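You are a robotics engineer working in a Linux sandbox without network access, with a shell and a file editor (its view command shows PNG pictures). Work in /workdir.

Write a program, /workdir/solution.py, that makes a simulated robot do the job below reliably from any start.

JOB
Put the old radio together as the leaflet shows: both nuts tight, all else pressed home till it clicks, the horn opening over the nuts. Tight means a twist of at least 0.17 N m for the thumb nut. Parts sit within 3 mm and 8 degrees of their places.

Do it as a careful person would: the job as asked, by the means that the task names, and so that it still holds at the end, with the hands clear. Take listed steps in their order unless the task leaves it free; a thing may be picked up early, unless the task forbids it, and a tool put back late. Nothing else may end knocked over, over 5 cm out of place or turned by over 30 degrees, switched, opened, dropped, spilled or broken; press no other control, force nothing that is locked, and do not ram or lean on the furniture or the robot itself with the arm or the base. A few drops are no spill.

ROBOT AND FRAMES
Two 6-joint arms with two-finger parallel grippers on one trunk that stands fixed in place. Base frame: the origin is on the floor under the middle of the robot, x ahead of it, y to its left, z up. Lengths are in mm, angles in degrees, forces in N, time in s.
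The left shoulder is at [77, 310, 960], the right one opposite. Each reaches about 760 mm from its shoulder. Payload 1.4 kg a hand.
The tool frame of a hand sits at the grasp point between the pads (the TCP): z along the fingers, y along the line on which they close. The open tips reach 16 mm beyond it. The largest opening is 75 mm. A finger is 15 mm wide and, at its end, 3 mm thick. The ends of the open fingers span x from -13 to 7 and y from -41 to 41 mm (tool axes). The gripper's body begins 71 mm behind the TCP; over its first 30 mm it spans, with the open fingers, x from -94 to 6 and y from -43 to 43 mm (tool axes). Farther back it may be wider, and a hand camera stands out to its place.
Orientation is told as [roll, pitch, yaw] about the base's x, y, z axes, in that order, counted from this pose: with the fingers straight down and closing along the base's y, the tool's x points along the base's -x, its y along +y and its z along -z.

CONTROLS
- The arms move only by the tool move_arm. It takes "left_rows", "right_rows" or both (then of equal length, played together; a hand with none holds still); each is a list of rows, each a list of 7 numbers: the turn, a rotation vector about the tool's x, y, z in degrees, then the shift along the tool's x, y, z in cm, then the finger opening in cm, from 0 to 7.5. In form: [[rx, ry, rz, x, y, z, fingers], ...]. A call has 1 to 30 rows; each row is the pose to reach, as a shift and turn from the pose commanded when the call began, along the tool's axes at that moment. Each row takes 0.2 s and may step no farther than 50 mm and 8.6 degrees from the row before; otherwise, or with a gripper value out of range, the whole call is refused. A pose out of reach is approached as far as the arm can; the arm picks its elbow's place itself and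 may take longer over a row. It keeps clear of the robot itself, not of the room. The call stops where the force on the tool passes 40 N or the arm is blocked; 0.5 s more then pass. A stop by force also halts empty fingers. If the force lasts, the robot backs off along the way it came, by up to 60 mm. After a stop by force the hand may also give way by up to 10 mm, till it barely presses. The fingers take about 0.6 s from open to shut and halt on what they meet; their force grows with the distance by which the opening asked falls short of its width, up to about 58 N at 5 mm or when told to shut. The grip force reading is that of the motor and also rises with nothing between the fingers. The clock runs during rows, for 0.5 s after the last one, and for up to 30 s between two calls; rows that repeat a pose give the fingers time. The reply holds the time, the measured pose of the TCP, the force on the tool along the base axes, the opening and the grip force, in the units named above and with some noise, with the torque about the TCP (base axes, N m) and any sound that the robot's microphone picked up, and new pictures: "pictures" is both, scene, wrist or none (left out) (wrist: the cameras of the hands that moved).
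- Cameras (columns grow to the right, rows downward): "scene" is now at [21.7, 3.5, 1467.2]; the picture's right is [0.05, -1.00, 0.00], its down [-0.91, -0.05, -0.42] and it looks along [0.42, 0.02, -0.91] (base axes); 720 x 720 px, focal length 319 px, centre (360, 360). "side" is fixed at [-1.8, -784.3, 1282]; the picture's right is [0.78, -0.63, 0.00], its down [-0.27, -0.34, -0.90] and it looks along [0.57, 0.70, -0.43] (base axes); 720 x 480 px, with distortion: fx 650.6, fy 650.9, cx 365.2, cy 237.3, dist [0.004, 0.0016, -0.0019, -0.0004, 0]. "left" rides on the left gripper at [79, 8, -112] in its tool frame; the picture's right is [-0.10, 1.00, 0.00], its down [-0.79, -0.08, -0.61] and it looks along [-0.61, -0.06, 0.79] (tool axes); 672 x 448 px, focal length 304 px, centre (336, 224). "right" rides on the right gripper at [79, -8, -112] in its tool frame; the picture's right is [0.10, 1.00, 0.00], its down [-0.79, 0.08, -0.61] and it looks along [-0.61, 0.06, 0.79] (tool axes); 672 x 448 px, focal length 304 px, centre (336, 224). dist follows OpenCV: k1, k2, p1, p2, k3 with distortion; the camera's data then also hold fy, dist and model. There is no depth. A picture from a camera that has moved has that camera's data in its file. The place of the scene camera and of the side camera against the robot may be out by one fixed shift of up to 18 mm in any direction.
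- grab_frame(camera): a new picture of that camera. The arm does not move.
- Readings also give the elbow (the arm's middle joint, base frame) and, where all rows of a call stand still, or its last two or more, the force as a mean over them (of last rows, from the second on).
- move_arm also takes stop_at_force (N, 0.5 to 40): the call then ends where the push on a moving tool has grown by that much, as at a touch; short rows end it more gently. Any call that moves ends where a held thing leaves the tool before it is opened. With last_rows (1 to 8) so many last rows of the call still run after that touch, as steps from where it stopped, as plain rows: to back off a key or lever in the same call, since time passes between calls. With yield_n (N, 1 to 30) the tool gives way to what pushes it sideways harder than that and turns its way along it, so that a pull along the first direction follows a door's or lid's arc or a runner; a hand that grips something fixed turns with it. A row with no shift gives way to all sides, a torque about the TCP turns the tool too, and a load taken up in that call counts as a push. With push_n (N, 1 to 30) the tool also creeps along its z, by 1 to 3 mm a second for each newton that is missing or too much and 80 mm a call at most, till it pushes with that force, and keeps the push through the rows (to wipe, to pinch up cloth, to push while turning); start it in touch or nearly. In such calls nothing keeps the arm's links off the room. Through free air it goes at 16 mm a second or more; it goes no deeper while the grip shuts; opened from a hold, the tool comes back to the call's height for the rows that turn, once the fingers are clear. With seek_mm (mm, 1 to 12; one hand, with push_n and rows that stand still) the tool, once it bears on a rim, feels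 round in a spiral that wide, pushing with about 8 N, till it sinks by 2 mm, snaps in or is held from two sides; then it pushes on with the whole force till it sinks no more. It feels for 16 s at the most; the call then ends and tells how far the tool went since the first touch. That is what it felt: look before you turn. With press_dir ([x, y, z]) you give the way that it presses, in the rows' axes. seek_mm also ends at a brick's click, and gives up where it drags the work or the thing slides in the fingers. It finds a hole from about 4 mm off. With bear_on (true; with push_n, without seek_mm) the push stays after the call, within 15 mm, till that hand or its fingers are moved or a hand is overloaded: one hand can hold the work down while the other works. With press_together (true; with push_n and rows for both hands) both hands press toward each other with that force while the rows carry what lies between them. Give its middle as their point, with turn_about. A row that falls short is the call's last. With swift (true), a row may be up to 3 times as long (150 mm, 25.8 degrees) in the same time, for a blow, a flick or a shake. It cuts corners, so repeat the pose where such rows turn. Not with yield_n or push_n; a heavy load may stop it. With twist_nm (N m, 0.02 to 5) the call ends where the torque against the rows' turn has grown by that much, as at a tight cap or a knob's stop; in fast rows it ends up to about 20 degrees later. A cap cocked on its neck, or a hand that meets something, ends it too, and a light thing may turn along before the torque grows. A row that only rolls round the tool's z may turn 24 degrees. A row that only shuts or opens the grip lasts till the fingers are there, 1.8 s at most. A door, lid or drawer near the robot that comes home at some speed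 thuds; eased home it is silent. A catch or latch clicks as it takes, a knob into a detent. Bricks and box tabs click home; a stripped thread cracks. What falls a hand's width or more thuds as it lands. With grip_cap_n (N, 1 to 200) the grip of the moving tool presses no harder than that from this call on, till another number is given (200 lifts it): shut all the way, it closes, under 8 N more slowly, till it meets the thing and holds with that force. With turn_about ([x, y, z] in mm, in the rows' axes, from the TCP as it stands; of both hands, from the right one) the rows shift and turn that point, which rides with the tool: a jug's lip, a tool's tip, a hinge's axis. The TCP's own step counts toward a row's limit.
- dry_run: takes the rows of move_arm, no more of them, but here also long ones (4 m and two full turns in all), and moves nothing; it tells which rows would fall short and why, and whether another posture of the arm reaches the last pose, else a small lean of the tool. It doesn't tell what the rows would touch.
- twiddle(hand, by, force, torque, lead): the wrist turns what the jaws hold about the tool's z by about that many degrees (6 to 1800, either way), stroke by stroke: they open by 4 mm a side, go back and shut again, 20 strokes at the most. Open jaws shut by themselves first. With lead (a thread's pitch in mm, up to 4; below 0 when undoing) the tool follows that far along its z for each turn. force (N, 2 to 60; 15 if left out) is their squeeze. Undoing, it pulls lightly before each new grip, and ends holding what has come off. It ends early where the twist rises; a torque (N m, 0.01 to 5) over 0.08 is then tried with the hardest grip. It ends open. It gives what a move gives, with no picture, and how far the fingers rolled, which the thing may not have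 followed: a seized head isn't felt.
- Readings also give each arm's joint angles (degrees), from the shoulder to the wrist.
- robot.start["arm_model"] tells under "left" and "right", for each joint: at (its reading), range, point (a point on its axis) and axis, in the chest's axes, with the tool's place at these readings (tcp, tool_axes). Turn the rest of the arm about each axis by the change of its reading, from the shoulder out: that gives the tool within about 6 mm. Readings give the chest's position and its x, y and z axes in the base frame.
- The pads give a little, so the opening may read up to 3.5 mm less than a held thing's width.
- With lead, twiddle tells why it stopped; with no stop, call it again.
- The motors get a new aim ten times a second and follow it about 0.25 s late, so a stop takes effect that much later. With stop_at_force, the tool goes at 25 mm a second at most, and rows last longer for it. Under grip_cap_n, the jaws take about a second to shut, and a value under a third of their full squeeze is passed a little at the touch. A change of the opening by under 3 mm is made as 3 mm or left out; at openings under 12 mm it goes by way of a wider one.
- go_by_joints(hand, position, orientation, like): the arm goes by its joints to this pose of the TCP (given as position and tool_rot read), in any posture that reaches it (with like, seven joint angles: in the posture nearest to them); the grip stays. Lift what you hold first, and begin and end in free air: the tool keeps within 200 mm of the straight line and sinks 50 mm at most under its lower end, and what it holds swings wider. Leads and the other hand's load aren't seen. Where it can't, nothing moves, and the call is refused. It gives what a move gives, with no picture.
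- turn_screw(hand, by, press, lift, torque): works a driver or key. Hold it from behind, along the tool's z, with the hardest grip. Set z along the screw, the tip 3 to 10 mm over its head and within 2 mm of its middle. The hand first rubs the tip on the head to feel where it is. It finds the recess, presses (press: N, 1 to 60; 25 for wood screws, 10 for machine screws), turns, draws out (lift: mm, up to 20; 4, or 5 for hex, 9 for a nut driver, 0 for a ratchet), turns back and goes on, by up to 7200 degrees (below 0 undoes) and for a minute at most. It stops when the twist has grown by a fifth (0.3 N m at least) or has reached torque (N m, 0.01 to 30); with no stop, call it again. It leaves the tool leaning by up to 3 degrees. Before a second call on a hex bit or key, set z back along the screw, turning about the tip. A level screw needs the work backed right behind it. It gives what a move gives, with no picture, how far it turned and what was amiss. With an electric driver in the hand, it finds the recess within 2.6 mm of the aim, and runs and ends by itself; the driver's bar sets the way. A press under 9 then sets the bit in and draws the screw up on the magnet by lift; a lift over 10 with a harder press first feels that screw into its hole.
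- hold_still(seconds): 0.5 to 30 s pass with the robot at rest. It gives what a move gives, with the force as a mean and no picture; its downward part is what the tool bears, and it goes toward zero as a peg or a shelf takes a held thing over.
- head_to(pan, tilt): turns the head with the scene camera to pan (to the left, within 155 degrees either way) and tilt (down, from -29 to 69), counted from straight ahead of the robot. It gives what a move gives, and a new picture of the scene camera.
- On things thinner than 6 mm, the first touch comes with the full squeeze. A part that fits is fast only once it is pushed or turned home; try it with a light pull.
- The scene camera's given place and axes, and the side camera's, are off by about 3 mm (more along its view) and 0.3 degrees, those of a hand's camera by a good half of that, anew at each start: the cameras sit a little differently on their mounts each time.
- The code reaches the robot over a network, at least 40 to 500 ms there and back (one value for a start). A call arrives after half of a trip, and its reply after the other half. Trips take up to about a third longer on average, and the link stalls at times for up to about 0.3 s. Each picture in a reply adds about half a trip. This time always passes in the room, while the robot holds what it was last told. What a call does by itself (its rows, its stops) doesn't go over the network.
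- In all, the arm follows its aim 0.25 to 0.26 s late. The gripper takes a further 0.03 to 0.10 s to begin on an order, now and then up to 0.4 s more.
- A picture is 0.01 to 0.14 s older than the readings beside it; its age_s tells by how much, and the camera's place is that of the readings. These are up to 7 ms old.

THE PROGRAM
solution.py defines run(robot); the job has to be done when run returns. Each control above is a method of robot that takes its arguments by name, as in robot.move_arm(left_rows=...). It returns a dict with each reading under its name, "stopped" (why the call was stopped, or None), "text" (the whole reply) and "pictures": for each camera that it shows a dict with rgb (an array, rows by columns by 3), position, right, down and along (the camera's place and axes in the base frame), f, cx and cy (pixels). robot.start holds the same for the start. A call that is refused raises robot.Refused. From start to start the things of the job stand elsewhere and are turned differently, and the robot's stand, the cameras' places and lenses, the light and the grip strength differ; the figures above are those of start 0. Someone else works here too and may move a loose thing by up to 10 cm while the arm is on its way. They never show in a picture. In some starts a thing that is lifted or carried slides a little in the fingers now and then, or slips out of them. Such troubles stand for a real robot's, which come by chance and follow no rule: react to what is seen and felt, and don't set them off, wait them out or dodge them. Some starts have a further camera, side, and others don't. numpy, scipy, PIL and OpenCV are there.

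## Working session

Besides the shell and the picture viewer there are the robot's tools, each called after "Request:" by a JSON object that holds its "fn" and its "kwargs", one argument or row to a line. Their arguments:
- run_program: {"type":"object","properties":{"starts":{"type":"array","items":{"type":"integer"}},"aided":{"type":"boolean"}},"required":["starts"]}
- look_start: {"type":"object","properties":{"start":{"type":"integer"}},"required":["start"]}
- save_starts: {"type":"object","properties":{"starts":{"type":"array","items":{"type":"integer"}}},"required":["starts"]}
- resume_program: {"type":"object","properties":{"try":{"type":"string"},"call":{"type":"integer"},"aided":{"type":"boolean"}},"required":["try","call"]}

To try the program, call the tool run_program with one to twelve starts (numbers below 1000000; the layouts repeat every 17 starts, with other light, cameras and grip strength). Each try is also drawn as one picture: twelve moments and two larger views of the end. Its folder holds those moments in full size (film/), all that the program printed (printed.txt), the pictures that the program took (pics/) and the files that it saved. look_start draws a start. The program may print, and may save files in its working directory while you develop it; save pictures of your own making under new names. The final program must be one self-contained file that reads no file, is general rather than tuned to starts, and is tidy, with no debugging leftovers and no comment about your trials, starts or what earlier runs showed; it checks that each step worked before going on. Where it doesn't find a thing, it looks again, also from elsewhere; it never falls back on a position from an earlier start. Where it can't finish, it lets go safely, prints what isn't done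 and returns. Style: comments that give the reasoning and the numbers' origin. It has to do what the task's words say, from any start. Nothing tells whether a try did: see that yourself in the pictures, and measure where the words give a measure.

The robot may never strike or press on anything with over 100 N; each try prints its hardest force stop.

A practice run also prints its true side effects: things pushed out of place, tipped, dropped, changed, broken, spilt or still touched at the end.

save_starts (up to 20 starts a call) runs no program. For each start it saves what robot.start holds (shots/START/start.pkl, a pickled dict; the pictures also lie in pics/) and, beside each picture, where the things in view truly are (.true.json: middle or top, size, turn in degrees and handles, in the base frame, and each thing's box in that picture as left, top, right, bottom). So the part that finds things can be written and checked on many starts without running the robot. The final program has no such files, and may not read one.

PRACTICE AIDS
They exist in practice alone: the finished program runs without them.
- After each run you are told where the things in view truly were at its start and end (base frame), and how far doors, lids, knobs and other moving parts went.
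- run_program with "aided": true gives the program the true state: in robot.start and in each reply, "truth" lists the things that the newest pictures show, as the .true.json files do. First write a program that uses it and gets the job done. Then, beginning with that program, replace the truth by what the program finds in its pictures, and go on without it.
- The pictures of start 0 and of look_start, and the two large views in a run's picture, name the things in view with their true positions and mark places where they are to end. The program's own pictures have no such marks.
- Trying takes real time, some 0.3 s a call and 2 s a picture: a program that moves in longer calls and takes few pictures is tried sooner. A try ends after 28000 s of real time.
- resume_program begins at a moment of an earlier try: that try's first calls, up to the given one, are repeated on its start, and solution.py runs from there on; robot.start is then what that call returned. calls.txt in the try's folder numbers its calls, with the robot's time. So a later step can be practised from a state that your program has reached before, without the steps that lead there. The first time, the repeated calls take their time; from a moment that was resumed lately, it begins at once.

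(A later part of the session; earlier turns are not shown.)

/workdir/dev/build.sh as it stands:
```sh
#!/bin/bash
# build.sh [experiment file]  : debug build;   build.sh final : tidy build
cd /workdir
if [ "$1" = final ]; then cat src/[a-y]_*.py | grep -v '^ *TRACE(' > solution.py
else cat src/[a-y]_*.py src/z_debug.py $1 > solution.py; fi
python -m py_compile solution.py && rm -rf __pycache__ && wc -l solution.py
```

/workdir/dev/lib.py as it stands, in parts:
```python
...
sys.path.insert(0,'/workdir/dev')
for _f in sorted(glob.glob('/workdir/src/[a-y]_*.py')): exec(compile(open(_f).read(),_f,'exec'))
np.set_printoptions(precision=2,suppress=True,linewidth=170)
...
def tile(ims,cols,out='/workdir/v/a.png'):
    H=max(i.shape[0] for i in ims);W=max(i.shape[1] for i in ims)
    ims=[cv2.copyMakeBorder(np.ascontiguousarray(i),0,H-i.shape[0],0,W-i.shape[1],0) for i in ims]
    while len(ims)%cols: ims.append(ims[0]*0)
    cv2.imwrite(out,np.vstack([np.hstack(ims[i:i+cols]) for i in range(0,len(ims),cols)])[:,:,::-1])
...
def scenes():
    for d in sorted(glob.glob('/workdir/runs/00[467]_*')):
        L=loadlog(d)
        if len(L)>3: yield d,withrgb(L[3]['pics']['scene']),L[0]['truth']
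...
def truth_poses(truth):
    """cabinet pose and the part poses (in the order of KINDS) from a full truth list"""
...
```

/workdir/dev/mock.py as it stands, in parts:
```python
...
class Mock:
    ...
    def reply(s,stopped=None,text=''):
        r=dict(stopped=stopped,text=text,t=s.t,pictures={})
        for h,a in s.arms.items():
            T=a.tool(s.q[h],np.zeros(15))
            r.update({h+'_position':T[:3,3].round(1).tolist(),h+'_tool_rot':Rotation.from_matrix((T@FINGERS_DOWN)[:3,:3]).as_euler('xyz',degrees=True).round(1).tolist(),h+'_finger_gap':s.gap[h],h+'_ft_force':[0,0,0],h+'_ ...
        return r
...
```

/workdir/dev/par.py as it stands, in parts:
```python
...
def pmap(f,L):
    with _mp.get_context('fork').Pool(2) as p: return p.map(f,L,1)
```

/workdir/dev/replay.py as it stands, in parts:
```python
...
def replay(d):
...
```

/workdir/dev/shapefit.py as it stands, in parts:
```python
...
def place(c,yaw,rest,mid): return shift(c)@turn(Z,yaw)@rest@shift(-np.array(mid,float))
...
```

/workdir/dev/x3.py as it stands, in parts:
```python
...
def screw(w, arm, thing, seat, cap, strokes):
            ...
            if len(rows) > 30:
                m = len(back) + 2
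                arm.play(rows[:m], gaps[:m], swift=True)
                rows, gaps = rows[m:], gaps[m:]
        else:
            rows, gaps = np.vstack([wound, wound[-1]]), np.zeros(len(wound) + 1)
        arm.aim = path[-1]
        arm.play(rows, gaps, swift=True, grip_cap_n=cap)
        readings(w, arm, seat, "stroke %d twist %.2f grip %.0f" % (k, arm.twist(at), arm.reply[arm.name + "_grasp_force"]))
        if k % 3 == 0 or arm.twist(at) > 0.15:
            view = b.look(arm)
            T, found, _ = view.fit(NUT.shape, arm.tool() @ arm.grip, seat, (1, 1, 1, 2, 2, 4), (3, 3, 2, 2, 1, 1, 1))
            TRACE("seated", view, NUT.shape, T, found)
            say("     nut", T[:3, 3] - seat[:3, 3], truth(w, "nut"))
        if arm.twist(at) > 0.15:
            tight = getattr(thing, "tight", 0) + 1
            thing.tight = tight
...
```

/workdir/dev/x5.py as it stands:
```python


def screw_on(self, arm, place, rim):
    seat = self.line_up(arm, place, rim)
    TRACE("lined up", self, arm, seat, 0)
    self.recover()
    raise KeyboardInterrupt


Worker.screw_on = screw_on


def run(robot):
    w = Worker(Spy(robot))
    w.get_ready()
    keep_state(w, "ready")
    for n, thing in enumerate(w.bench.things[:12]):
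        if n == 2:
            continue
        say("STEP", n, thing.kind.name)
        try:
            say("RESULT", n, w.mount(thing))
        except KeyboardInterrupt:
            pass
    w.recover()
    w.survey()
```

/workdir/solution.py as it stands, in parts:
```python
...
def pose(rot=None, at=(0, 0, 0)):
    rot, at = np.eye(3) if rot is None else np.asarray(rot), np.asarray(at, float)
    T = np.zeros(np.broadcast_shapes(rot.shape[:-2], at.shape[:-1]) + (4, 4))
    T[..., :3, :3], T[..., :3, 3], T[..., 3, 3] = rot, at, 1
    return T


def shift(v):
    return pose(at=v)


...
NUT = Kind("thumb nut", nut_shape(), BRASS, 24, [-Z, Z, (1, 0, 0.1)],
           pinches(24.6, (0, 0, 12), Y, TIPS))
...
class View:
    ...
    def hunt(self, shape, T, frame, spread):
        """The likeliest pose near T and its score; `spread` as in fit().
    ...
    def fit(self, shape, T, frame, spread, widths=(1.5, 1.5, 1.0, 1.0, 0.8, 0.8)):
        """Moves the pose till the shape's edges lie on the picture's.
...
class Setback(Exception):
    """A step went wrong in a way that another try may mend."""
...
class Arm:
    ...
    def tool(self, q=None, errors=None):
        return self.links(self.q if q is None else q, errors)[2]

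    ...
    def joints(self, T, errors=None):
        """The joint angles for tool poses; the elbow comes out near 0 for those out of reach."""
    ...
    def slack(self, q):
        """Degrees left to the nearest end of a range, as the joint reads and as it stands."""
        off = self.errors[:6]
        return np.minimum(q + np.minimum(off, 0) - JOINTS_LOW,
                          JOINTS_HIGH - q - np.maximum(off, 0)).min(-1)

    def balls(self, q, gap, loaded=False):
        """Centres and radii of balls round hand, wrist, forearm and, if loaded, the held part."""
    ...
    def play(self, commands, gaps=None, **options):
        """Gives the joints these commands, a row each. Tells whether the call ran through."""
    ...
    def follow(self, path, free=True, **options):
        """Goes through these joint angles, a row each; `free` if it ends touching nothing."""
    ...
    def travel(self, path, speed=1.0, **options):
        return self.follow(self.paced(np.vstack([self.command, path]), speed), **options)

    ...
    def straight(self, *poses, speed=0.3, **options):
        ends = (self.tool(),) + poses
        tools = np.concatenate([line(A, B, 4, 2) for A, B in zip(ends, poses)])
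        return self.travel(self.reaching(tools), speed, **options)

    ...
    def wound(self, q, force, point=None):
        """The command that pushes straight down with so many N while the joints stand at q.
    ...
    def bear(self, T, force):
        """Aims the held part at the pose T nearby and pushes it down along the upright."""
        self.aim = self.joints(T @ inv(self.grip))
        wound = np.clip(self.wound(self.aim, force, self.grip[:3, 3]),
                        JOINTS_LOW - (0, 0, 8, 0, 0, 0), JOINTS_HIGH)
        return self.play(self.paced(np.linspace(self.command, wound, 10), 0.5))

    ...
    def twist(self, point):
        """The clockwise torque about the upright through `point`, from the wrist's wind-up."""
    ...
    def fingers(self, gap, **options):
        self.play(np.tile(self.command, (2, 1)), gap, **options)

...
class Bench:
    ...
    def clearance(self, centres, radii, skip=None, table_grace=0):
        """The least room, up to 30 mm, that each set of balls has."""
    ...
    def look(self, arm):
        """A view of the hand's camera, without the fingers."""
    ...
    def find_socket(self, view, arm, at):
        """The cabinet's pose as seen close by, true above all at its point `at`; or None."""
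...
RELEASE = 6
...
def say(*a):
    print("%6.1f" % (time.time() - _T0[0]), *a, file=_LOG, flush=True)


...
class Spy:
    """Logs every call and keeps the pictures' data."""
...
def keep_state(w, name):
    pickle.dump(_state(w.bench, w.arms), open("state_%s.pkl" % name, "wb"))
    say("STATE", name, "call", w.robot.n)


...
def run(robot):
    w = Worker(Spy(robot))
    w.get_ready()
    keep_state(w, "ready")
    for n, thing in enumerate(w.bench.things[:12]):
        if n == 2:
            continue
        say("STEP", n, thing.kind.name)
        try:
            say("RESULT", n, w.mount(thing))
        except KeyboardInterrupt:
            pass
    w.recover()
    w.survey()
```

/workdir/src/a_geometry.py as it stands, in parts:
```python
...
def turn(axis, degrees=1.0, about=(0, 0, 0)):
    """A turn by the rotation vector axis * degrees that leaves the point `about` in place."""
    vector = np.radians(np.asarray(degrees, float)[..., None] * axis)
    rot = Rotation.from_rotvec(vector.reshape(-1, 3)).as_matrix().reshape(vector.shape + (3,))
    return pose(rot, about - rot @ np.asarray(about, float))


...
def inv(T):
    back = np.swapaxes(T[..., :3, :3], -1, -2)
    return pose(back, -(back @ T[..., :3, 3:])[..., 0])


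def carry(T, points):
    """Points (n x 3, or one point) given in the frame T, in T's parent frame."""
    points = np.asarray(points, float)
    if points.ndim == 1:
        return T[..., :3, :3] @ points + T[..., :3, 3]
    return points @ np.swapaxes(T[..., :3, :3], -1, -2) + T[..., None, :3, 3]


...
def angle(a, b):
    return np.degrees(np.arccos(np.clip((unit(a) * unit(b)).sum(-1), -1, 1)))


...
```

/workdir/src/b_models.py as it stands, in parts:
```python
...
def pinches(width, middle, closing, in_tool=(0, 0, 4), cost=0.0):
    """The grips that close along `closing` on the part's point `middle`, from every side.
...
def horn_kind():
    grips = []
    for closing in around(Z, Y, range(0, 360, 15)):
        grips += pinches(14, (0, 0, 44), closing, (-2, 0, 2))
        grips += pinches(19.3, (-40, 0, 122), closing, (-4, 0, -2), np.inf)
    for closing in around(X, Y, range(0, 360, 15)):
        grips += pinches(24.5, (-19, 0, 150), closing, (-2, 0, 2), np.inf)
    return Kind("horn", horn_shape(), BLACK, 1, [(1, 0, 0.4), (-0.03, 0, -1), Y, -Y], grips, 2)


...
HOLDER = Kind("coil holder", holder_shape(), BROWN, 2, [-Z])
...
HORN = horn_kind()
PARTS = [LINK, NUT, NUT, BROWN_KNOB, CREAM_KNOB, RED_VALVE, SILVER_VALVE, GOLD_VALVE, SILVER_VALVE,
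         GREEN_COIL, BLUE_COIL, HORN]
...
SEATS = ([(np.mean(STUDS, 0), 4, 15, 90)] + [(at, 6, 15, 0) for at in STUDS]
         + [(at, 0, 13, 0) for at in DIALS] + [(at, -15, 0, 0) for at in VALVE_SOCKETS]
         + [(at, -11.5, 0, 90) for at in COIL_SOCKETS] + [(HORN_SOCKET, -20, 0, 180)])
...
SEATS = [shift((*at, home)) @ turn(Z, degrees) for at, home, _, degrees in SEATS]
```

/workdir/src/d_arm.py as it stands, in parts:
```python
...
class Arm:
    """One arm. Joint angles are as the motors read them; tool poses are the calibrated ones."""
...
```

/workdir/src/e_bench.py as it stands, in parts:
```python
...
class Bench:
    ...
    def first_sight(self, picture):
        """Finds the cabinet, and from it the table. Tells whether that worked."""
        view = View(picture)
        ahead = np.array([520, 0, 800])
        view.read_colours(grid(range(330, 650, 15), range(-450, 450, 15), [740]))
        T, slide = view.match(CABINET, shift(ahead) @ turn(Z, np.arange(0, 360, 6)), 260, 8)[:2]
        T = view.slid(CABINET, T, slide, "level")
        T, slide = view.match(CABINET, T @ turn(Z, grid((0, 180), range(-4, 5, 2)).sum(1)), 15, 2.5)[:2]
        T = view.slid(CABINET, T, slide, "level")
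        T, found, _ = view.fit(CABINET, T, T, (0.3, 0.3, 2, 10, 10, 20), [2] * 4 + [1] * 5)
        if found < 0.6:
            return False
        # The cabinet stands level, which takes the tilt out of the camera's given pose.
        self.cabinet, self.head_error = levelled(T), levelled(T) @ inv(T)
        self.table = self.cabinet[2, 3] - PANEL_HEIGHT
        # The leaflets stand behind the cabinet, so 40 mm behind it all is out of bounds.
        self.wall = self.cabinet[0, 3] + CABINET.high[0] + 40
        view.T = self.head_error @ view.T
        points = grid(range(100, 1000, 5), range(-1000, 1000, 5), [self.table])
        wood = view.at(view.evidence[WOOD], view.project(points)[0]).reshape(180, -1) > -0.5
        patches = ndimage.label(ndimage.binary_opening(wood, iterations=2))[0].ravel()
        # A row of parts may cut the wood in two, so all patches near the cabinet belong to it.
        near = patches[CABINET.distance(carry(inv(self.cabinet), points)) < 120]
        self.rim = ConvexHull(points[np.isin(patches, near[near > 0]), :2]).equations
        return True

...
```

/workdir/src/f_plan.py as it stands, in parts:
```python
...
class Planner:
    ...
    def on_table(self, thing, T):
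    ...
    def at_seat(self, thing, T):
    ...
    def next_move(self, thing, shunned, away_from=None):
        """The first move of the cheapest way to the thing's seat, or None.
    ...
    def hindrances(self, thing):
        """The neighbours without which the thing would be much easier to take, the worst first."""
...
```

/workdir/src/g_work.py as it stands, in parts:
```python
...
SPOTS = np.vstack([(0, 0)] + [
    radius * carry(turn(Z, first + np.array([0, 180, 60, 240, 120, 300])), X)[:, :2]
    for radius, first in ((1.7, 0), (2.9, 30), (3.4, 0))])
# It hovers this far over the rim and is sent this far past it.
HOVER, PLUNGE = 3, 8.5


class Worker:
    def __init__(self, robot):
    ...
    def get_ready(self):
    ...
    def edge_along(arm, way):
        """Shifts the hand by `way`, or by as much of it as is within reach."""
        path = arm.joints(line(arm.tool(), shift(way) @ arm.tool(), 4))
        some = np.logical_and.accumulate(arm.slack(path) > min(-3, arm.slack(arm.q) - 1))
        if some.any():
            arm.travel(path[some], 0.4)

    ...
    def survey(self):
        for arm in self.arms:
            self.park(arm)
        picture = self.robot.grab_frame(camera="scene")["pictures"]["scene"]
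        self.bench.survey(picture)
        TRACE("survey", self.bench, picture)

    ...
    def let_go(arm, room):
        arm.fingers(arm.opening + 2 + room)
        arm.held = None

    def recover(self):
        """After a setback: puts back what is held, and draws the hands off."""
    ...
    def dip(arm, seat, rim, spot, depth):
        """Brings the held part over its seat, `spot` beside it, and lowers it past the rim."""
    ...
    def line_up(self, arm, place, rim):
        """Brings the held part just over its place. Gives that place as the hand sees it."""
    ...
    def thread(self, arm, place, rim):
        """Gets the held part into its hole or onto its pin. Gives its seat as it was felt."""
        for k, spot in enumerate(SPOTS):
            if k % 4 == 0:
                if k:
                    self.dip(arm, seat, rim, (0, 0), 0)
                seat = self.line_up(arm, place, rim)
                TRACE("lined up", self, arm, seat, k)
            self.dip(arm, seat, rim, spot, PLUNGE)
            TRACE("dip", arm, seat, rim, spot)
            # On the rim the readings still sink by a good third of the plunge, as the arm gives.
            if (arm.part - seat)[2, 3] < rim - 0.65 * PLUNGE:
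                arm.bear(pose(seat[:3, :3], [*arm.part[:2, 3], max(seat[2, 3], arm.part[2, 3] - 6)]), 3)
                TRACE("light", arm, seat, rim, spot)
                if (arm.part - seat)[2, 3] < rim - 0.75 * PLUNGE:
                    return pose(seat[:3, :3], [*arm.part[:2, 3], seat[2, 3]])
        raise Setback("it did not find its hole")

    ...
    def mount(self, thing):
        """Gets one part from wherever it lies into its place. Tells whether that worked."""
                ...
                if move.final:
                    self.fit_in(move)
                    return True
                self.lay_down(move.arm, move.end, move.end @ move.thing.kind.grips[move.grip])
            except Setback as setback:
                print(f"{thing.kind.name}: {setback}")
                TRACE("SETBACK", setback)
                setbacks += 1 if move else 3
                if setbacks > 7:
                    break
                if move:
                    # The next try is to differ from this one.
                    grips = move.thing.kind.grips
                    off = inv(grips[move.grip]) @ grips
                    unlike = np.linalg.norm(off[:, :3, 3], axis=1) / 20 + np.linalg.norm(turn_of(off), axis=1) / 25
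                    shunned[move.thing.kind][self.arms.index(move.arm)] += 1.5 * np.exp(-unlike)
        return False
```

```bash
cd /workdir; cat > dev/t9.py <<'E'
import os;os.environ['OMP_NUM_THREADS']='1';os.environ['OPENBLAS_NUM_THREADS']='1'
exec(open('/workdir/dev/lib.py').read());exec(open('/workdir/dev/replay.py').read());from par import pmap
LAST=[]
def TRACE(*a): LAST[:]=a
print({k.name:len(k.grips) for k in PARTS})
B=pickle.load(open('dev/benches.pkl','rb'));TR={d:t for d,p,t in scenes()}
def tilt(T): return angle(T[:3,2],-Z)*(1 if T[2,0]<0 else -1)
ONLY=[int(x) for x in os.environ.get('ONLY','').split()]
def one(d):
    b=Bench();b.cabinet,b.table,b.wall,b.rim,Ts=B[d]
    cab,TT=truth_poses(TR[d]);off=b.cabinet@inv(cab)
    for th,T,T2 in zip(b.things,Ts,TT): th.T=T if th.kind not in (HOLDER,) else off@T2
    arms=[Arm(_R,'left'),Arm(_R,'right')]
    for a in arms: a.errors[8]=b.table-740
    P=Planner(b,arms);s=d[-8:]+' cab %s\n'%b.cabinet[:2,3]
    for n,(th,seat) in enumerate(zip(b.things,SEATS)):
        if not ONLY or n in ONLY:
          s+='  %-12s'%th.kind.name
          for k in range(5):
            t0=time.time();m=None
            for o in P.hindrances(th): m=m or P.next_move(o,0,th)
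            m=m or P.next_move(th,0);dt=time.time()-t0
            if m is None:
                s+=' NONE take %.1f fit %.1f'%(P.on_table(th,th.T).costs.min(),P.at_seat(th,b.cabinet@seat).costs.min());break
            G=m.thing.kind.grips[m.grip]
            s+=' [%s%s w%.0f %+.0f>%+.0f c%.1f(%.1f,%.1f)%s %.0fs]'%('' if m.thing is th else m.thing.kind.name+' ',m.arm.name[0].upper(),m.thing.kind.widths[m.grip],tilt(m.start@G),tilt(m.end@G),*LAST[4:7],' STAND' if not m.final and m.end[2,2]>.9 and m.thing.kind.shape.high[2]>50 else '',dt)
            m.thing.T=m.end
            if m.final: break
          s+='\n'
        th.T=None;th.place=seat
    print(s,end='',flush=True)
pmap(one,[d for d in B if len(sys.argv)==1 or d[-2:] in sys.argv[1:]])
E
python dev/t6.py; (time ONLY="11" python dev/t9.py) 2>&1 | tail -40
```

```text
_start10 True 1.8 7.5 
_start15 True 2.0 8.7  silver valve[-5. -4. -0.]
_start17 True 1.5 7.2  coil holder[ -83. -621.    0.]
_start18 True 1.4 7.5  silver valve[-6.  2. -0.] blue coil[ 14. -18. -10.]
_start19 True 1.5 7.4  blue coil[24. -4. -0.]
_start20 True 1.5 7.6 
_start22 True 1.5 7.1 
_start21 True 1.7 8.8 
_start23 True 1.8 7.1 
_start24 True 1.6 7.5 
_start26 True 1.6 8.5 
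_start25 True 1.6 8.9 
_start28 True 1.4 6.7  green coil[ 18. -16.  -7.]
_start29 True 1.4 7.1 
_start31 True 1.3 7.2 
_start33 True 1.4 6.8 
{'link': 31, 'thumb nut': 36, 'brown knob': 16, 'cream knob': 22, 'red valve': 87, 'silver valve': 87, 'gold valve': 87, 'green coil': 220, 'blue coil': 220, 'horn': 406}
_start15 cab [536.22  57.12]
  horn         [R w24 -10>+80 c10.8(1.5,0.5) STAND 5s] [R w14 -50>-50 c2.6(0.9,1.7) 0s]
_start10 cab [540.3    9.27]
  horn         [R w19 +42>-50 c11.4(2.1,0.5) STAND 5s] [R w14 -50>-50 c2.5(0.9,1.6) 0s]
_start18 cab [528.09 -47.63]
  horn         [R w14 -50>-50 c2.5(0.9,1.6) 0s]
_start17 cab [591.08 -35.87]
  horn         NONE take 1.3 fit inf
_start19 cab [531.05  32.86]
  horn         [R w19 -33>+60 c11.9(2.1,0.8) STAND 5s] [L w14 -50>-50 c3.6(1.5,2.0) 0s]
_start20 cab [531.35 -28.76]
  horn         [R w24 +30>+30 c9.5(0.4,0.4) STAND 3s] [R w14 -50>-50 c2.4(0.8,1.6) 0s]
_start21 cab [594.32 -94.18]
  horn         NONE take 0.4 fit inf
_start22 cab [528.27 -90.85]
  horn         [R w24 +30>+30 c10.7(0.4,0.4) STAND 4s] [R w14 -50>-50 c3.7(0.8,2.8) 0s]
_start23 cab [535.01 -38.11]
  horn         [R w24 +30>+30 c9.7(0.4,0.4) STAND 4s] [R w14 -50>-50 c2.6(0.8,1.8) 0s]
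_start24 cab [585.64  23.19]
  horn         NONE take 0.4 fit inf
_start26 cab [526.76 -14.05]
  horn         [R w14 -50>-50 c2.6(1.0,1.6) 0s]
_start25 cab [542.72   3.97]
  horn         [R w19 -25>+70 c12.0(2.4,0.7) STAND 4s] [R w14 -50>-50 c2.6(0.9,1.7) 0s]
_start28 cab [580.97  63.4 ]
  horn         NONE take 0.9 fit inf
_start29 cab [532.74 -84.48]
  horn         [R w19 +42>-50 c12.8(2.1,0.5) STAND 4s] [R w14 -50>-50 c4.0(0.9,3.1) 0s]
_start33 cab [538.22  18.99]
  horn         [R w14 -50>-50 c2.6(1.0,1.6) 0s]
_start31 cab [542.79  55.16]
  horn         [R w24 -30>+69 c12.2(0.5,2.9) STAND 4s] [R w14 -50>-50 c2.5(0.8,1.7) 0s]

real	0m32.004s
user	0m51.702s
sys	0m5.022s
```

```bash
cd /workdir; python - <<'E'
s=open('src/b_models.py').read()
s=s.replace('''(-4, 0, -2), np.inf)''','''(-4, 0, -2), 3.0)
        grips += pinches(15.8, (-17, 0, 77), carry(turn(Y, -45), closing), (-2, 0, 2), 1.5)''').replace("(-2, 0, 2), np.inf)","(-2, 0, 2), 3.0)")
open('src/b_models.py','w').write(s)
E
cat > dev/t17.py <<'E'
import os;os.environ['OMP_NUM_THREADS']='1';os.environ['OPENBLAS_NUM_THREADS']='1'
exec(open('/workdir/dev/lib.py').read());exec(open('/workdir/dev/replay.py').read());from par import pmap
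def TRACE(*a): pass
B=pickle.load(open('dev/benches.pkl','rb'))
def one(d):
    b=Bench();b.cabinet,b.table,b.wall,b.rim,Ts=B[d]
    for th,s in zip(b.things[:11],SEATS): th.place=s
    arms=[Arm(_R,'left'),Arm(_R,'right')]
    for a in arms: a.errors[8]=b.table-740
    P=Planner(b,arms);st=P.at_seat(b.things[11],b.cabinet@SEATS[11]);s=d[-8:]+' %s'%b.cabinet[:2,3].round()
    for w in np.unique(HORN.widths):
        c=np.where(HORN.widths==w,st.costs,np.inf);h,g=np.unravel_index(c.argmin(),c.shape);T=st.T@HORN.grips[g]
        s+=' | w%.0f n%d'%(w,np.isfinite(c).sum())+(' %s c%.1f z%s'%('LR'[h],c.min(),T[:3,2].round(1)) if np.isfinite(c.min()) else '')
    print(s)
pmap(one,list(B))
E
python dev/t17.py
```

```text
_start10 [540.   9.] | w14 n2 R c1.6 z[ 0.   0.8 -0.6] | w16 n1 R c5.2 z[ 0.1  1.  -0.2] | w19 n0 | w24 n11 R c4.0 z[ 0.5  0.4 -0.7]
_start19 [531.  33.] | w14 n4 L c1.5 z[-0.  -0.8 -0.6] | w16 n25 L c2.4 z[ 0.5 -0.6 -0.7] | w19 n45 R c4.0 z[ 0.9 -0.  -0.5] | w24 n87 L c3.6 z[ 0.3 -0.  -0.9]
_start23 [535. -38.] | w14 n2 R c1.8 z[ 0.   0.8 -0.6] | w16 n1 R c5.8 z[ 0.1  1.  -0.2] | w19 n0 | w24 n12 R c3.9 z[ 0.5  0.6 -0.6]
_start25 [543.   4.] | w14 n2 R c1.7 z[ 0.   0.8 -0.6] | w16 n1 R c5.3 z[ 0.1  1.  -0.2] | w19 n0 | w24 n11 R c4.0 z[ 0.5  0.4 -0.7]
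_start28 [581.  63.] | w14 n0 | w16 n0 | w19 n0 | w24 n7 R c4.1 z[ 0.3  0.9 -0.2]
_start31 [543.  55.] | w14 n2 R c1.7 z[-0.   0.8 -0.6] | w16 n1 R c4.7 z[ 0.1  1.  -0.2] | w19 n0 | w24 n12 R c3.9 z[ 0.3  0.8 -0.5]
_start15 [536.  57.] | w14 n2 R c1.7 z[ 0.   0.8 -0.6] | w16 n1 R c4.6 z[ 0.1  1.  -0.2] | w19 n0 | w24 n12 R c3.9 z[ 0.3  0.8 -0.5]
_start17 [591. -36.] | w14 n0 | w16 n0 | w19 n0 | w24 n4 R c3.9 z[ 0.5  0.7 -0.4]
_start18 [528. -48.] | w14 n2 R c1.6 z[ 0.   0.8 -0.6] | w16 n1 R c5.8 z[ 0.1  1.  -0.2] | w19 n0 | w24 n13 R c3.9 z[ 0.5  0.2 -0.8]
_start20 [531. -29.] | w14 n2 R c1.6 z[ 0.   0.8 -0.6] | w16 n1 R c5.7 z[ 0.1  1.  -0.2] | w19 n0 | w24 n12 R c3.9 z[ 0.5  0.2 -0.8]
_start21 [594. -94.] | w14 n0 | w16 n0 | w19 n0 | w24 n2 R c4.1 z[ 0.5  0.8 -0.4]
_start22 [528. -91.] | w14 n1 R c2.8 z[ 0.   0.8 -0.6] | w16 n0 | w19 n0 | w24 n13 R c3.8 z[ 0.5  0.4 -0.7]
_start24 [586.  23.] | w14 n0 | w16 n0 | w19 n0 | w24 n5 R c4.0 z[ 0.5  0.8 -0.4]
_start26 [527. -14.] | w14 n2 R c1.6 z[-0.   0.8 -0.6] | w16 n1 R c5.6 z[ 0.1  1.  -0.2] | w19 n0 | w24 n12 R c3.9 z[ 0.5  0.4 -0.7]
_start29 [533. -84.] | w14 n1 R c3.1 z[ 0.   0.8 -0.6] | w16 n0 | w19 n0 | w24 n11 R c3.9 z[ 0.5  0.4 -0.7]
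_start33 [538.  19.] | w14 n2 R c1.6 z[ 0.   0.8 -0.6] | w16 n1 R c5.1 z[ 0.1  1.  -0.2] | w19 n0 | w24 n11 R c4.0 z[ 0.5  0.4 -0.7]
```

```bash
cd /workdir; sed -i 's/(-2, 0, 2), 3.0)/(-2, 0, 2), 2.0)/' src/b_models.py; sed -i 's/        if found < 0.6:\n            return False/XX/' src/e_bench.py; python - <<'E'
s=open('src/e_bench.py').read()
s=s.replace("        if found < 0.6:\n            return False\n","        TRACE(\"first sight\", found)\n        if found < 0.5:\n            return False\n")
open('src/e_bench.py','w').write(s)
s=open('dev/lib.py').read()
if 'def TRACE' not in s: s=s.replace("for _f in sorted","def TRACE(*a): pass\nfor _f in sorted",1)
open('dev/lib.py','w').write(s)
E
dev/build.sh dev/x5.py; (time timeout 500 python dev/mock.py 22) 2>&1 | tail -20; grep -E "first|STEP|RESULT|SETB|PLAN" /tmp/mock22/log.txt | cut -c1-150
```

```text
2110 solution.py
green coil: the fingers did not close on it as they should
green coil: the fingers did not close on it as they should
green coil: the fingers did not close on it as they should
green coil: the fingers did not close on it as they should
green coil: the fingers did not close on it as they should
green coil: the fingers did not close on it as they should
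green coil: the fingers did not close on it as they should
horn: it did not click
horn: it is not where it was
horn: it did not click
horn: it did not click
horn: it is not where it was
horn: it did not click
horn: its place is not to be seen
horn: it is not where it was
done 1189.2

real	4m39.368s
user	4m19.534s
sys	0m17.371s
   2.6   first sight 0.58
  34.9 STEP 0 link
  38.0 PLAN link R grip 22 at [-0.   4.3 20.7] z [0.0, -0.64, -0.77] cost 3.8 take 2.3 put 1.5 final
  41.9 RESULT 0 True
  41.9 STEP 1 thumb nut
  45.0 PLAN thumb nut R grip 18 at [ 2. -0. 21.] z [0.0, -0.0, -1.0] cost 4.4 take 1.2 put 3.3 final
  48.3 STEP 3 brown knob
  51.3 PLAN brown knob R grip 8 at [-1.2  0.  23.1] z [0.34, -0.0, -0.94] cost 2.5 take 1.1 put 1.5 final
  55.5 RESULT 3 True
  55.5 STEP 4 cream knob
  58.7 PLAN cream knob R grip 12 at [ 0.4 -0.  23.2] z [0.17, -0.0, -0.98] cost 2.3 take 0.9 put 1.4 final
  63.6 RESULT 4 True
  63.6 STEP 5 red valve
  66.6 PLAN red valve L grip 24 at [ 3.5 -0.  51. ] z [-0.87, 0.0, -0.5] cost 3.3 take 1.3 put 2.0 final
  69.9 RESULT 5 True
  69.9 STEP 6 silver valve
  73.5 PLAN silver valve L grip 57 at [ 9.1 -0.  78.2] z [-0.94, 0.0, -0.34] cost 10.3 take 0.8 put 1.8 spare
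  92.8   SETBACK it is not to be found
 119.4   SETBACK it is not to be found
 142.7   SETBACK it is not to be found
 142.7 RESULT 6 False
 142.7 STEP 7 gold valve
 146.1 PLAN gold valve R grip 44 at [-6.8  0.  83.2] z [0.87, -0.0, -0.5] cost 4.0 take 0.9 put 3.1 final
 149.7 RESULT 7 True
 149.7 STEP 8 silver valve
 153.3 PLAN silver valve L grip 43 at [-7.8  0.  82. ] z [0.94, -0.0, -0.34] cost 11.0 take 6.5 put 4.6 final
 156.0   SETBACK it did not click
 160.4 PLAN green coil L grip 83 at [12. -0. 16.] z [-1.0, 0.0, -0.0] cost 14.1 take 2.2 put 1.3 spare
 165.7   SETBACK no hand can take it as it lies
 168.8   SETBACK no hand can take it as it lies
 171.9   SETBACK no hand can take it as it lies
 171.9 RESULT 8 False
 171.9 STEP 9 green coil
 175.0 PLAN green coil L grip 150 at [-9.4  0.  58.7] z [0.87, -0.0, -0.5] cost 4.5 take 2.3 put 2.2 final
 175.7   SETBACK the fingers did not close on it as they should
 178.8 PLAN green coil L grip 133 at [12.   0.8 53.1] z [-0.94, -0.12, -0.32] cost 7.5 take 4.6 put 2.9 final
 179.6   SETBACK the fingers did not close on it as they should
 182.9 PLAN green coil L grip 183 at [-9.4 -2.6 58.3] z [0.87, 0.17, -0.47] cost 6.0 take 2.8 put 2.6 final
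 183.6   SETBACK the fingers did not close on it as they should
 186.6 PLAN green coil L grip 205 at [-10.6  -3.8  55.6] z [0.94, 0.22, -0.26] cost 8.9 take 4.0 put 4.1 final
 187.2   SETBACK the fingers did not close on it as they should
 190.6 PLAN green coil L grip 83 at [12. -0. 16.] z [-1.0, 0.0, -0.0] cost 14.5 take 1.8 put 1.4 spare
 191.4   SETBACK the fingers did not close on it as they should
 195.0 PLAN green coil L grip 205 at [-10.6  -3.8  55.6] z [0.94, 0.22, -0.26] cost 12.7 take 6.4 put 4.1 final
 195.6   SETBACK the fingers did not close on it as they should
 199.0 PLAN green coil L grip 162 at [11.4 -0.  55.3] z [-0.87, 0.0, -0.5] cost 5.9 take 3.4 put 1.8 final
 199.8   SETBACK the fingers did not close on it as they should
 203.2 PLAN green coil L grip 120 at [-9.4  2.6 58.3] z [0.87, -0.17, -0.47] cost 7.3 take 3.5 put 2.8 final
 203.8   SETBACK the fingers did not close on it as they should
 203.8 RESULT 9 False
 203.8 STEP 10 blue coil
 206.8 PLAN blue coil L grip 161 at [10.5 -0.  57.2] z [-0.77, 0.0, -0.64] cost 8.5 take 5.4 put 3.1 final
 211.1 RESULT 10 True
 211.1 STEP 11 horn
 214.6 PLAN horn R grip 563 at [-16.3   0.  150.7] z [-0.5, -0.0, -0.87] cost 3.3 take 0.4 put 2.9 final
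 217.6   SETBACK it did not click
 221.9 PLAN horn R grip 544 at [-16.3   0.5 150.5] z [-0.5, -0.61, -0.61] cost 6.3 take 3.1 put 2.9 final
 222.7   SETBACK it is not where it was
 226.2 PLAN horn R grip 563 at [-16.3   0.  150.7] z [-0.5, -0.0, -0.87] cost 6.8 take 2.1 put 2.9 final
 229.5   SETBACK it did not click
 233.9 PLAN horn R grip 538 at [-16.3   0.6 150.4] z [-0.5, -0.75, -0.43] cost 8.2 take 4.1 put 3.0 final
 236.9   SETBACK it did not click
 241.1 PLAN horn R grip 579 at [-16.3  -0.2 150.7] z [-0.5, 0.22, -0.84] cost 8.7 take 3.6 put 3.3 final
 241.8   SETBACK it is not where it was
 248.6 PLAN horn R grip 534 at [-16.3   0.7 150.2] z [-0.5, -0.84, -0.22] cost 10.0 take 5.4 put 3.2 final
 252.3   SETBACK it did not click
 259.6 PLAN horn R grip 552 at [-16.3   0.4 150.6] z [-0.5, -0.43, -0.75] cost 11.0 take 5.5 put 2.8 final
 262.2   SETBACK its place is not to be seen
 270.1 PLAN horn R grip 579 at [-16.3  -0.2 150.7] z [-0.5, 0.22, -0.84] cost 12.4 take 5.4 put 3.3 final
 270.7   SETBACK it is not where it was
 270.7 RESULT 11 False
```

```bash
cd /workdir; python - <<'E'
s=open('src/g_work.py').read()
s=s.replace("if setbacks > 7:","if setbacks > PATIENCE:").replace("HOVER, PLUNGE = 3, 8.5\n","HOVER, PLUNGE = 3, 8.5\n# A part is given up after so many setbacks.\nPATIENCE = 7\n")
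open('src/g_work.py','w').write(s)
E
cat > dev/x5.py <<'E'

PATIENCE = 2


def nut_seen(w, arm, place, T):
    view = w.bench.look(arm)
    cab = w.bench.find_socket(view, arm, place[:3, 3])
    T, score = view.hunt(NUT.shape, T, T, (1, 1, 0.1, 1, 1, 2))
    T, found, _ = view.fit(NUT.shape, T, T, (1, 1, 0.1, 1, 1, 1), (1.5, 1, 1))
    TRACE("seated", view, NUT.shape, T, found)
    truth = [(t["centre"], t["yaw"], t["tilt"]) for t in w.robot.last.get("truth", []) if "nut" in t["name"] and t["centre"][2] > 790]
    say("     nut seen", None if cab is None else (T - cab @ place)[:3, 3], "truth", truth)
    return T


def screw_on(self, arm, place, rim):
    b, thing = self.bench, arm.held
    angles = np.arange(0, -181, -5.)
    for k, spot in enumerate(SPOTS[:7]):
        if k % 4 == 0:
            if k:
                self.dip(arm, seat, rim + 1, (0, 0), 0)
            seat = self.line_up(arm, place, rim + 1)
            TRACE("lined up", self, arm, seat, k)
        self.dip(arm, seat, rim + 1, spot, 5)
        TRACE("dip", arm, seat, rim, spot)
    for k, spot in enumerate(SPOTS[:5]):
        self.dip(arm, seat, rim + 1, (0, 0), 0)
        seat = self.line_up(arm, place, rim + 1)
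        self.dip(arm, seat, rim + 1, spot, 3)
        TRACE("dip", arm, seat, rim, spot)
        part = pose(seat[:3, :3], arm.part[:3, 3])
        q = arm.joints(shift(5 * Z) @ seat @ turn(Z, angles) @ inv(arm.grip))
        ok = (arm.slack(q) > 0) & (b.clearance(*arm.balls(q, 25), thing) > -1)
        span = -angles[np.argmin(np.r_[ok, False]) - 1]
        n = int(np.ceil(span / 7.5))
        share = np.r_[0, np.cumsum(np.r_[0.5, np.ones(n - 1), 0.5])] / n
        arm.bear(part, 6)
        TRACE("push", arm, seat, 6)
        nut_seen(self, arm, place, arm.part)
        path = arm.joints(part @ turn(Z, -span * share) @ inv(arm.grip))
        arm.aim = path[-1]
        arm.play(arm.wound(np.vstack([path, path[-1]]), 6))
        TRACE("push", arm, seat, "turned", span)
        nut_seen(self, arm, place, arm.part)
        before = arm.part
        arm.straight(shift(6 * Z) @ arm.tool(), free=False)
        rose = (arm.part - before)[2, 3]
        TRACE("push", arm, seat, "pulled", rose)
        if rose < 3.8:
            break
        arm.travel(arm.joints(shift(7 * Z) @ part @ turn(Z, -span * share[::-1]) @ inv(arm.grip)), 0.9)
    else:
        raise Setback("nut does not bite")
    keep_state(self, "bitten%d" % b.things.index(thing))
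    arm.straight(before @ inv(arm.grip), free=False)
    cap, tight = 14, 0
    n = int(np.ceil(span / 14))
    share = np.r_[0, np.cumsum(np.r_[0.5, np.ones(n - 1), 0.5])] / n
    for k in range(26):
        path = arm.joints(part @ turn(Z, -span * share) @ inv(arm.grip))
        high = arm.joints(shift(7 * Z) @ part @ turn(Z, -span * share) @ inv(arm.grip))[::-1]
        arm.fingers(31)
        arm.follow(np.vstack([high[0], high, high[-1], path[0], path[0]]), swift=True)
        arm.fingers(0, grip_cap_n=cap)
        if arm.opening < 15:
            arm.fingers(31, grip_cap_n=200)
            raise Setback("nut gone")
        arm.follow(np.vstack([path, path[-1]]), free=False, swift=True)
        TRACE("push", arm, seat, "stroke", k, "twist %.2f" % arm.twist(part[:3, 3]), "grip %.0f" % arm.reply[arm.name + "_grasp_force"], arm.opening)
        T = nut_seen(self, arm, place, arm.part)
        part[2, 3] += 0.5 * (T[2, 3] - part[2, 3])
        if arm.reply[arm.name + "_wrist_torque"][2] > 0.13:
            tight += 1
            cap += 8
            if tight >= 4:
                break
    arm.play(np.tile(arm.q, (2, 1)), grip_cap_n=200)
    self.let_go(arm, RELEASE)
    self.edge_along(arm, -30 * arm.tool()[:3, 2])


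Worker.screw_on = screw_on


def run(robot):
    w = Worker(Spy(robot))
    w.get_ready()
    keep_state(w, "ready")
    global PATIENCE
    for n, thing in enumerate(w.bench.things[:12]):
        if n == 2:
            continue
        PATIENCE = 0 if n == 1 else 2
        say("STEP", n, thing.kind.name)
        say("RESULT", n, w.mount(thing))
    w.recover()
    w.survey()
E
dev/build.sh dev/x5.py; sed 's/w.bench.things\[:12\]/w.bench.things[:2]/' -i solution.py; (time timeout 500 python dev/mock.py 25) 2>&1 | tail -8; grep -E "STEP|RESULT|SETB|PLAN|pulled|stroke" /tmp/mock25/log.txt | cut -c1-150 | head; dev/build.sh dev/x5.py
```

```text
2184 solution.py
thumb nut: nut does not bite
done 311.79999999999995

real	1m12.830s
user	1m9.111s
sys	0m2.980s
  36.2 STEP 0 link
  39.9 PLAN link R grip 24 at [ 0.  -0.4 21.7] z [0.0, -0.17, -0.98] cost 2.1 take 1.1 put 1.0 final
  43.7 RESULT 0 True
  43.7 STEP 1 thumb nut
  47.7 PLAN thumb nut R grip 17 at [ 0.4 -0.  21.2] z [0.17, -0.0, -0.98] cost 4.5 take 1.3 put 3.2 final
  54.0     push ('pulled', np.float64(5.991279331680289)) -> [-1.3  2.6 12.9] turn [  1.8  -2.6 179.8] F [0, 0, 0] T [0, 0, 0] lag [ 0.  -0.2 -0.1  0.
  56.2     push ('pulled', np.float64(5.999605267436891)) -> [-1.4  2.6 11.1] turn [  -1.8    2.6 -179.9] F [0, 0, 0] T [0, 0, 0] lag [ 0.  -0.1 -0.4 
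  58.5     push ('pulled', np.float64(6.090358883841759)) -> [-1.3  2.5 10.3] turn [  -1.8    2.5 -179.8] F [0, 0, 0] T [0, 0, 0] lag [-0.1 -0.2 -0.1 
  60.9     push ('pulled', np.float64(6.088391795002053)) -> [ 0.2 -0.5  9.8] turn [  -1.2    1.4 -179.9] F [0, 0, 0] T [0, 0, 0] lag [ 0.  -0.1 -0.2 
  63.4     push ('pulled', np.float64(5.988900819798232)) -> [-3.3 -1.   9.5] turn [  -1.2    1.2 -179.9] F [0, 0, 0] T [0, 0, 0] lag [ 0.  -0.1 -0.3 
2184 solution.py
```

Request:
{"fn": "run_program", "kwargs": {
  "starts": [0,3,5,8],
  "aided": true
}}

```text
start 0: the program ran to its end; ended at 1108 s after 446 calls; force stops 0; side effects: vr valve3 on the floor; picture: runs/015_start0/film.png
truly, at the start (base frame, mm): radio cabinet middle [585.0, -40.0, 779.0], turned -90.0 degrees; brass link middle [391.0, -93.0, 749.0], turned -123.0 degrees; thumb nut middle [465.0, -296.0, 748.0], turned -105.0 degrees; thumb nut middle [455.0, -129.0, 748.0], turned 172.0 degrees; radio knob middle [400.0, -244.0, 751.0], turned 43.0 degrees; radio knob middle [491.0, -396.0, 751.0], turned 81.0 degrees; radio valve middle [426.0, 37.0, 757.0], turned 109.0 degrees; radio valve middle [632.0, 289.0, 757.0], turned -32.0 degrees; radio valve middle [557.0, 378.0, 757.0], turned 47.0 degrees; radio valve middle [466.0, 395.0, 757.0], turned 8.0 degrees; tuning coil middle [643.0, 210.0, 748.0], turned 50.0 degrees; tuning coil middle [432.0, 139.0, 748.0], turned -152.0 degrees; speaker horn middle [619.0, -394.0, 789.0], turned 13.0 degrees; coil holder middle [470.0, 245.0, 750.0], turned -90.0 degrees
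truly, at the end (base frame, mm): radio cabinet middle [590.0, -41.0, 779.0], turned -89.0 degrees; brass link middle [550.0, -159.0, 817.0], turned -89.0 degrees; thumb nut middle [465.0, -296.0, 748.0], turned -105.0 degrees; thumb nut middle [550.0, -130.0, 822.0], turned 174.0 degrees; radio knob middle [547.0, -7.0, 816.0], turned 33.0 degrees; radio knob middle [549.0, -72.0, 816.0], turned -179.0 degrees; radio valve middle [628.0, 96.0, 836.0], turned -171.0 degrees; radio valve middle [416.0, 437.0, 757.0], turned -158.0 degrees; radio valve middle [630.0, -26.0, 836.0], turned -105.0 degrees; radio valve middle [281.0, 272.0, 17.0], turned 22.0 degrees; tuning coil middle [643.0, 210.0, 748.0], turned 50.0 degrees; tuning coil middle [432.0, 139.0, 748.0], turned -152.0 degrees; speaker horn middle [418.0, -240.0, 841.0], turned -50.0 degrees
thumb nut: nut gone
red valve: its place is not to be seen
silver valve: it is not to be found
silver valve: it is not to be found
green coil: the arm was stopped on its way
green coil: no hand can take it as it lies
blue coil: no hand can take it as it lies
horn: it is not where it was
horn: the fingers did not close on it as they should
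horn: the fingers did not close on it as they should

start 3: the program crashed; ended at 369 s after 161 calls; force stops 0; side effects: none; picture: runs/015_start3/film.png
truly, at the start (base frame, mm): radio cabinet middle [536.0, -20.0, 779.0], turned -90.0 degrees; brass link middle [448.0, -253.0, 749.0], turned 37.0 degrees; thumb nut middle [381.0, -201.0, 748.0], turned -16.0 degrees; thumb nut middle [452.0, -355.0, 748.0], turned 131.0 degrees; radio knob middle [371.0, -67.0, 751.0], turned -130.0 degrees; radio knob middle [379.0, -287.0, 751.0], turned -81.0 degrees; radio valve middle [570.0, 262.0, 757.0], turned 27.0 degrees; radio valve middle [515.0, 448.0, 757.0], turned 11.0 degrees; radio valve middle [395.0, 144.0, 757.0], turned 96.0 degrees; radio valve middle [316.0, 277.0, 757.0], turned 48.0 degrees; tuning coil middle [492.0, 365.0, 748.0], turned 143.0 degrees; tuning coil middle [489.0, 262.0, 748.0], turned 139.0 degrees; speaker horn middle [555.0, -338.0, 841.0], turned -97.0 degrees; coil holder middle [420.0, 295.0, 750.0], turned -90.0 degrees
truly, at the end (base frame, mm): radio cabinet middle [535.0, -20.0, 779.0], turned -91.0 degrees; brass link middle [493.0, -138.0, 817.0], turned 89.0 degrees; thumb nut middle [492.0, -108.0, 819.0], turned 60.0 degrees; thumb nut middle [452.0, -355.0, 748.0], turned 131.0 degrees; radio knob middle [371.0, -67.0, 751.0], turned -130.0 degrees; radio knob middle [379.0, -287.0, 751.0], turned -81.0 degrees; radio valve middle [570.0, 262.0, 757.0], turned 27.0 degrees; radio valve middle [515.0, 448.0, 757.0], turned 11.0 degrees; radio valve middle [395.0, 144.0, 757.0], turned 96.0 degrees; radio valve middle [316.0, 277.0, 757.0], turned 48.0 degrees; tuning coil middle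 [492.0, 365.0, 748.0], turned 143.0 degrees; tuning coil middle [489.0, 262.0, 748.0], turned 139.0 degrees; speaker horn middle [555.0, -338.0, 841.0], turned -97.0 degrees; latch leaflet middle [759.0, -220.0, 873.0], turned 90.0 degrees; coil holder middle [420.0, 295.0, 750.0], turned -90.0 degrees; radio leaflet middle [755.0, 253.0, 873.0], turned -89.0 degrees
Traceback (most recent call last):
  File "solution.py", line 2182, in run
    say("RESULT", n, w.mount(thing))
                     ~~~~~~~^^^^^^^
  File "solution.py", line 1946, in mount
    self.fit_in(move)
    ~~~~~~~~~~~^^^^^^
  File "solution.py", line 1923, in fit_in
    self.screw_on(arm, place, rim)
    ~~~~~~~~~~~~~^^^^^^^^^^^^^^^^^
  File "solution.py", line 2150, in screw_on
    arm.follow(np.vstack([high[0], high, high[-1], path[0], path[0]]), swift=True)
    ~~~~~~~~~~^^^^^^^^^^^^^^^^^^^^^^^^^^^^^^^^^^^^^^^^^^^^^^^^^^^^^^^^^^^^^^^^^^^^
  File "solution.py", line 926, in follow
    if not self.play(commands, **options):
           ~~~~~~~~~^^^^^^^^^^^^^^^^^^^^^
  File "solution.py", line 905, in play
    self.reply = self.robot.move_arm(**{self.name + "_rows": rows.tolist()}, **options)
                 ~~~~~~~~~~~~~~~~~~~^^^^^^^^^^^^^^^^^^^^^^^^^^^^^^^^^^^^^^^^^^^^^^^^^^^
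  File "solution.py", line 2054, in call
    r = self.last = getattr(self.robot, name)(**kw)
                    ~~~~~~~~~~~~~~~~~~~~~~~~~^^^^^^
Refused: row 1 steps farther than a row can; nothing moved

start 5: the program crashed; ended at 383 s after 157 calls; force stops 0; side effects: none; picture: runs/015_start5/film.png
truly, at the start (base frame, mm): radio cabinet middle [535.0, -90.0, 779.0], turned -90.0 degrees; brass link middle [439.0, -372.0, 749.0], turned 122.0 degrees; thumb nut middle [392.0, -255.0, 748.0], turned 103.0 degrees; thumb nut middle [361.0, -300.0, 748.0], turned 97.0 degrees; radio knob middle [362.0, -489.0, 751.0], turned 42.0 degrees; radio knob middle [463.0, -532.0, 751.0], turned -4.0 degrees; radio valve middle [592.0, 156.0, 757.0], turned 19.0 degrees; radio valve middle [586.0, 292.0, 757.0], turned -124.0 degrees; radio valve middle [376.0, -118.0, 757.0], turned -69.0 degrees; radio valve middle [370.0, 341.0, 757.0], turned -2.0 degrees; tuning coil middle [476.0, 341.0, 748.0], turned -175.0 degrees; tuning coil middle [383.0, 23.0, 748.0], turned -158.0 degrees; speaker horn middle [571.0, -371.0, 841.0], turned -104.0 degrees; coil holder middle [420.0, 195.0, 750.0], turned -90.0 degrees
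truly, at the end (base frame, mm): radio cabinet middle [534.0, -90.0, 779.0], turned -90.0 degrees; brass link middle [491.0, -207.0, 817.0], turned 90.0 degrees; thumb nut middle [492.0, -177.0, 819.0], turned 135.0 degrees; thumb nut middle [361.0, -300.0, 748.0], turned 97.0 degrees; radio knob middle [362.0, -489.0, 751.0], turned 42.0 degrees; radio knob middle [463.0, -532.0, 751.0], turned -4.0 degrees; radio valve middle [592.0, 156.0, 757.0], turned 19.0 degrees; radio valve middle [586.0, 292.0, 757.0], turned -124.0 degrees; radio valve middle [376.0, -118.0, 757.0], turned -69.0 degrees; radio valve middle [370.0, 341.0, 757.0], turned -2.0 degrees; tuning coil middle [476.0, 341.0, 748.0], turned -175.0 degrees; tuning coil middle [383.0, 23.0, 748.0], turned -158.0 degrees; speaker horn middle [571.0, -371.0, 841.0], turned -104.0 degrees; latch leaflet middle [759.0, -320.0, 873.0], turned 90.0 degrees; coil holder middle [420.0, 195.0, 750.0], turned -90.0 degrees; radio leaflet middle [757.0, 145.0, 873.0], turned -92.0 degrees
Traceback (most recent call last):
  File "solution.py", line 2182, in run
    say("RESULT", n, w.mount(thing))
                     ~~~~~~~^^^^^^^
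  File "solution.py", line 1946, in mount
    self.fit_in(move)
    ~~~~~~~~~~~^^^^^^
  File "solution.py", line 1923, in fit_in
    self.screw_on(arm, place, rim)
    ~~~~~~~~~~~~~^^^^^^^^^^^^^^^^^
  File "solution.py", line 2150, in screw_on
    arm.follow(np.vstack([high[0], high, high[-1], path[0], path[0]]), swift=True)
    ~~~~~~~~~~^^^^^^^^^^^^^^^^^^^^^^^^^^^^^^^^^^^^^^^^^^^^^^^^^^^^^^^^^^^^^^^^^^^^
  File "solution.py", line 926, in follow
    if not self.play(commands, **options):
           ~~~~~~~~~^^^^^^^^^^^^^^^^^^^^^
  File "solution.py", line 905, in play
    self.reply = self.robot.move_arm(**{self.name + "_rows": rows.tolist()}, **options)
                 ~~~~~~~~~~~~~~~~~~~^^^^^^^^^^^^^^^^^^^^^^^^^^^^^^^^^^^^^^^^^^^^^^^^^^^
  File "solution.py", line 2054, in call
    r = self.last = getattr(self.robot, name)(**kw)
                    ~~~~~~~~~~~~~~~~~~~~~~~~~^^^^^^
Refused: row 1 steps farther than a row can; nothing moved

start 8: the program ran to its end; ended at 1506 s after 588 calls; force stops 0; side effects: vr valve3 on the floor; picture: runs/015_start8/film.png
truly, at the start (base frame, mm): radio cabinet middle [535.0, 10.0, 779.0], turned -90.0 degrees; brass link middle [373.0, 14.0, 749.0], turned -174.0 degrees; thumb nut middle [449.0, -330.0, 748.0], turned -177.0 degrees; thumb nut middle [363.0, -156.0, 748.0], turned -176.0 degrees; radio knob middle [352.0, -363.0, 751.0], turned 16.0 degrees; radio knob middle [412.0, -158.0, 751.0], turned 87.0 degrees; radio valve middle [424.0, 437.0, 757.0], turned 133.0 degrees; radio valve middle [395.0, -73.0, 757.0], turned -71.0 degrees; radio valve middle [360.0, 121.0, 757.0], turned -69.0 degrees; radio valve middle [571.0, 430.0, 757.0], turned 7.0 degrees; tuning coil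 middle [573.0, 311.0, 748.0], turned -90.0 degrees; tuning coil middle [340.0, 267.0, 748.0], turned 82.0 degrees; speaker horn middle [560.0, -384.0, 789.0], turned 158.0 degrees; coil holder middle [420.0, 295.0, 750.0], turned -90.0 degrees; radio leaflet middle [759.0, 261.0, 873.0], turned -90.0 degrees
truly, at the end (base frame, mm): radio cabinet middle [538.0, 9.0, 779.0], turned -89.0 degrees; brass link middle [498.0, -108.0, 817.0], turned 91.0 degrees; thumb nut middle [449.0, -330.0, 748.0], turned -177.0 degrees; thumb nut middle [498.0, -79.0, 824.0], turned -125.0 degrees; radio knob middle [496.0, 44.0, 816.0], turned -31.0 degrees; radio knob middle [497.0, -21.0, 816.0], turned 109.0 degrees; radio valve middle [423.0, 439.0, 757.0], turned 153.0 degrees; radio valve middle [402.0, -103.0, 757.0], turned -12.0 degrees; radio valve middle [580.0, 26.0, 836.0], turned -143.0 degrees; radio valve middle [654.0, 44.0, 17.0], turned 47.0 degrees; tuning coil middle [494.0, 149.0, 831.0], turned 90.0 degrees; tuning coil middle [371.0, 158.0, 748.0], turned -119.0 degrees; speaker horn middle [612.0, -522.0, 841.0], turned 155.0 degrees; coil holder middle [420.0, 295.0, 750.0], turned -90.0 degrees
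thumb nut: nut gone
red valve: it did not find its hole
red valve: it did not find its hole
red valve: it did not find its hole
silver valve: it is not where it was
silver valve: it is not where it was
silver valve: the arm was stopped on its way
silver valve: it is not to be found
blue coil: the fingers did not close on it as they should
blue coil: no hand can take it as it lies
horn: the fingers did not close on it as they should
horn: it did not find its hole
horn: the fingers did not close on it as they should
```

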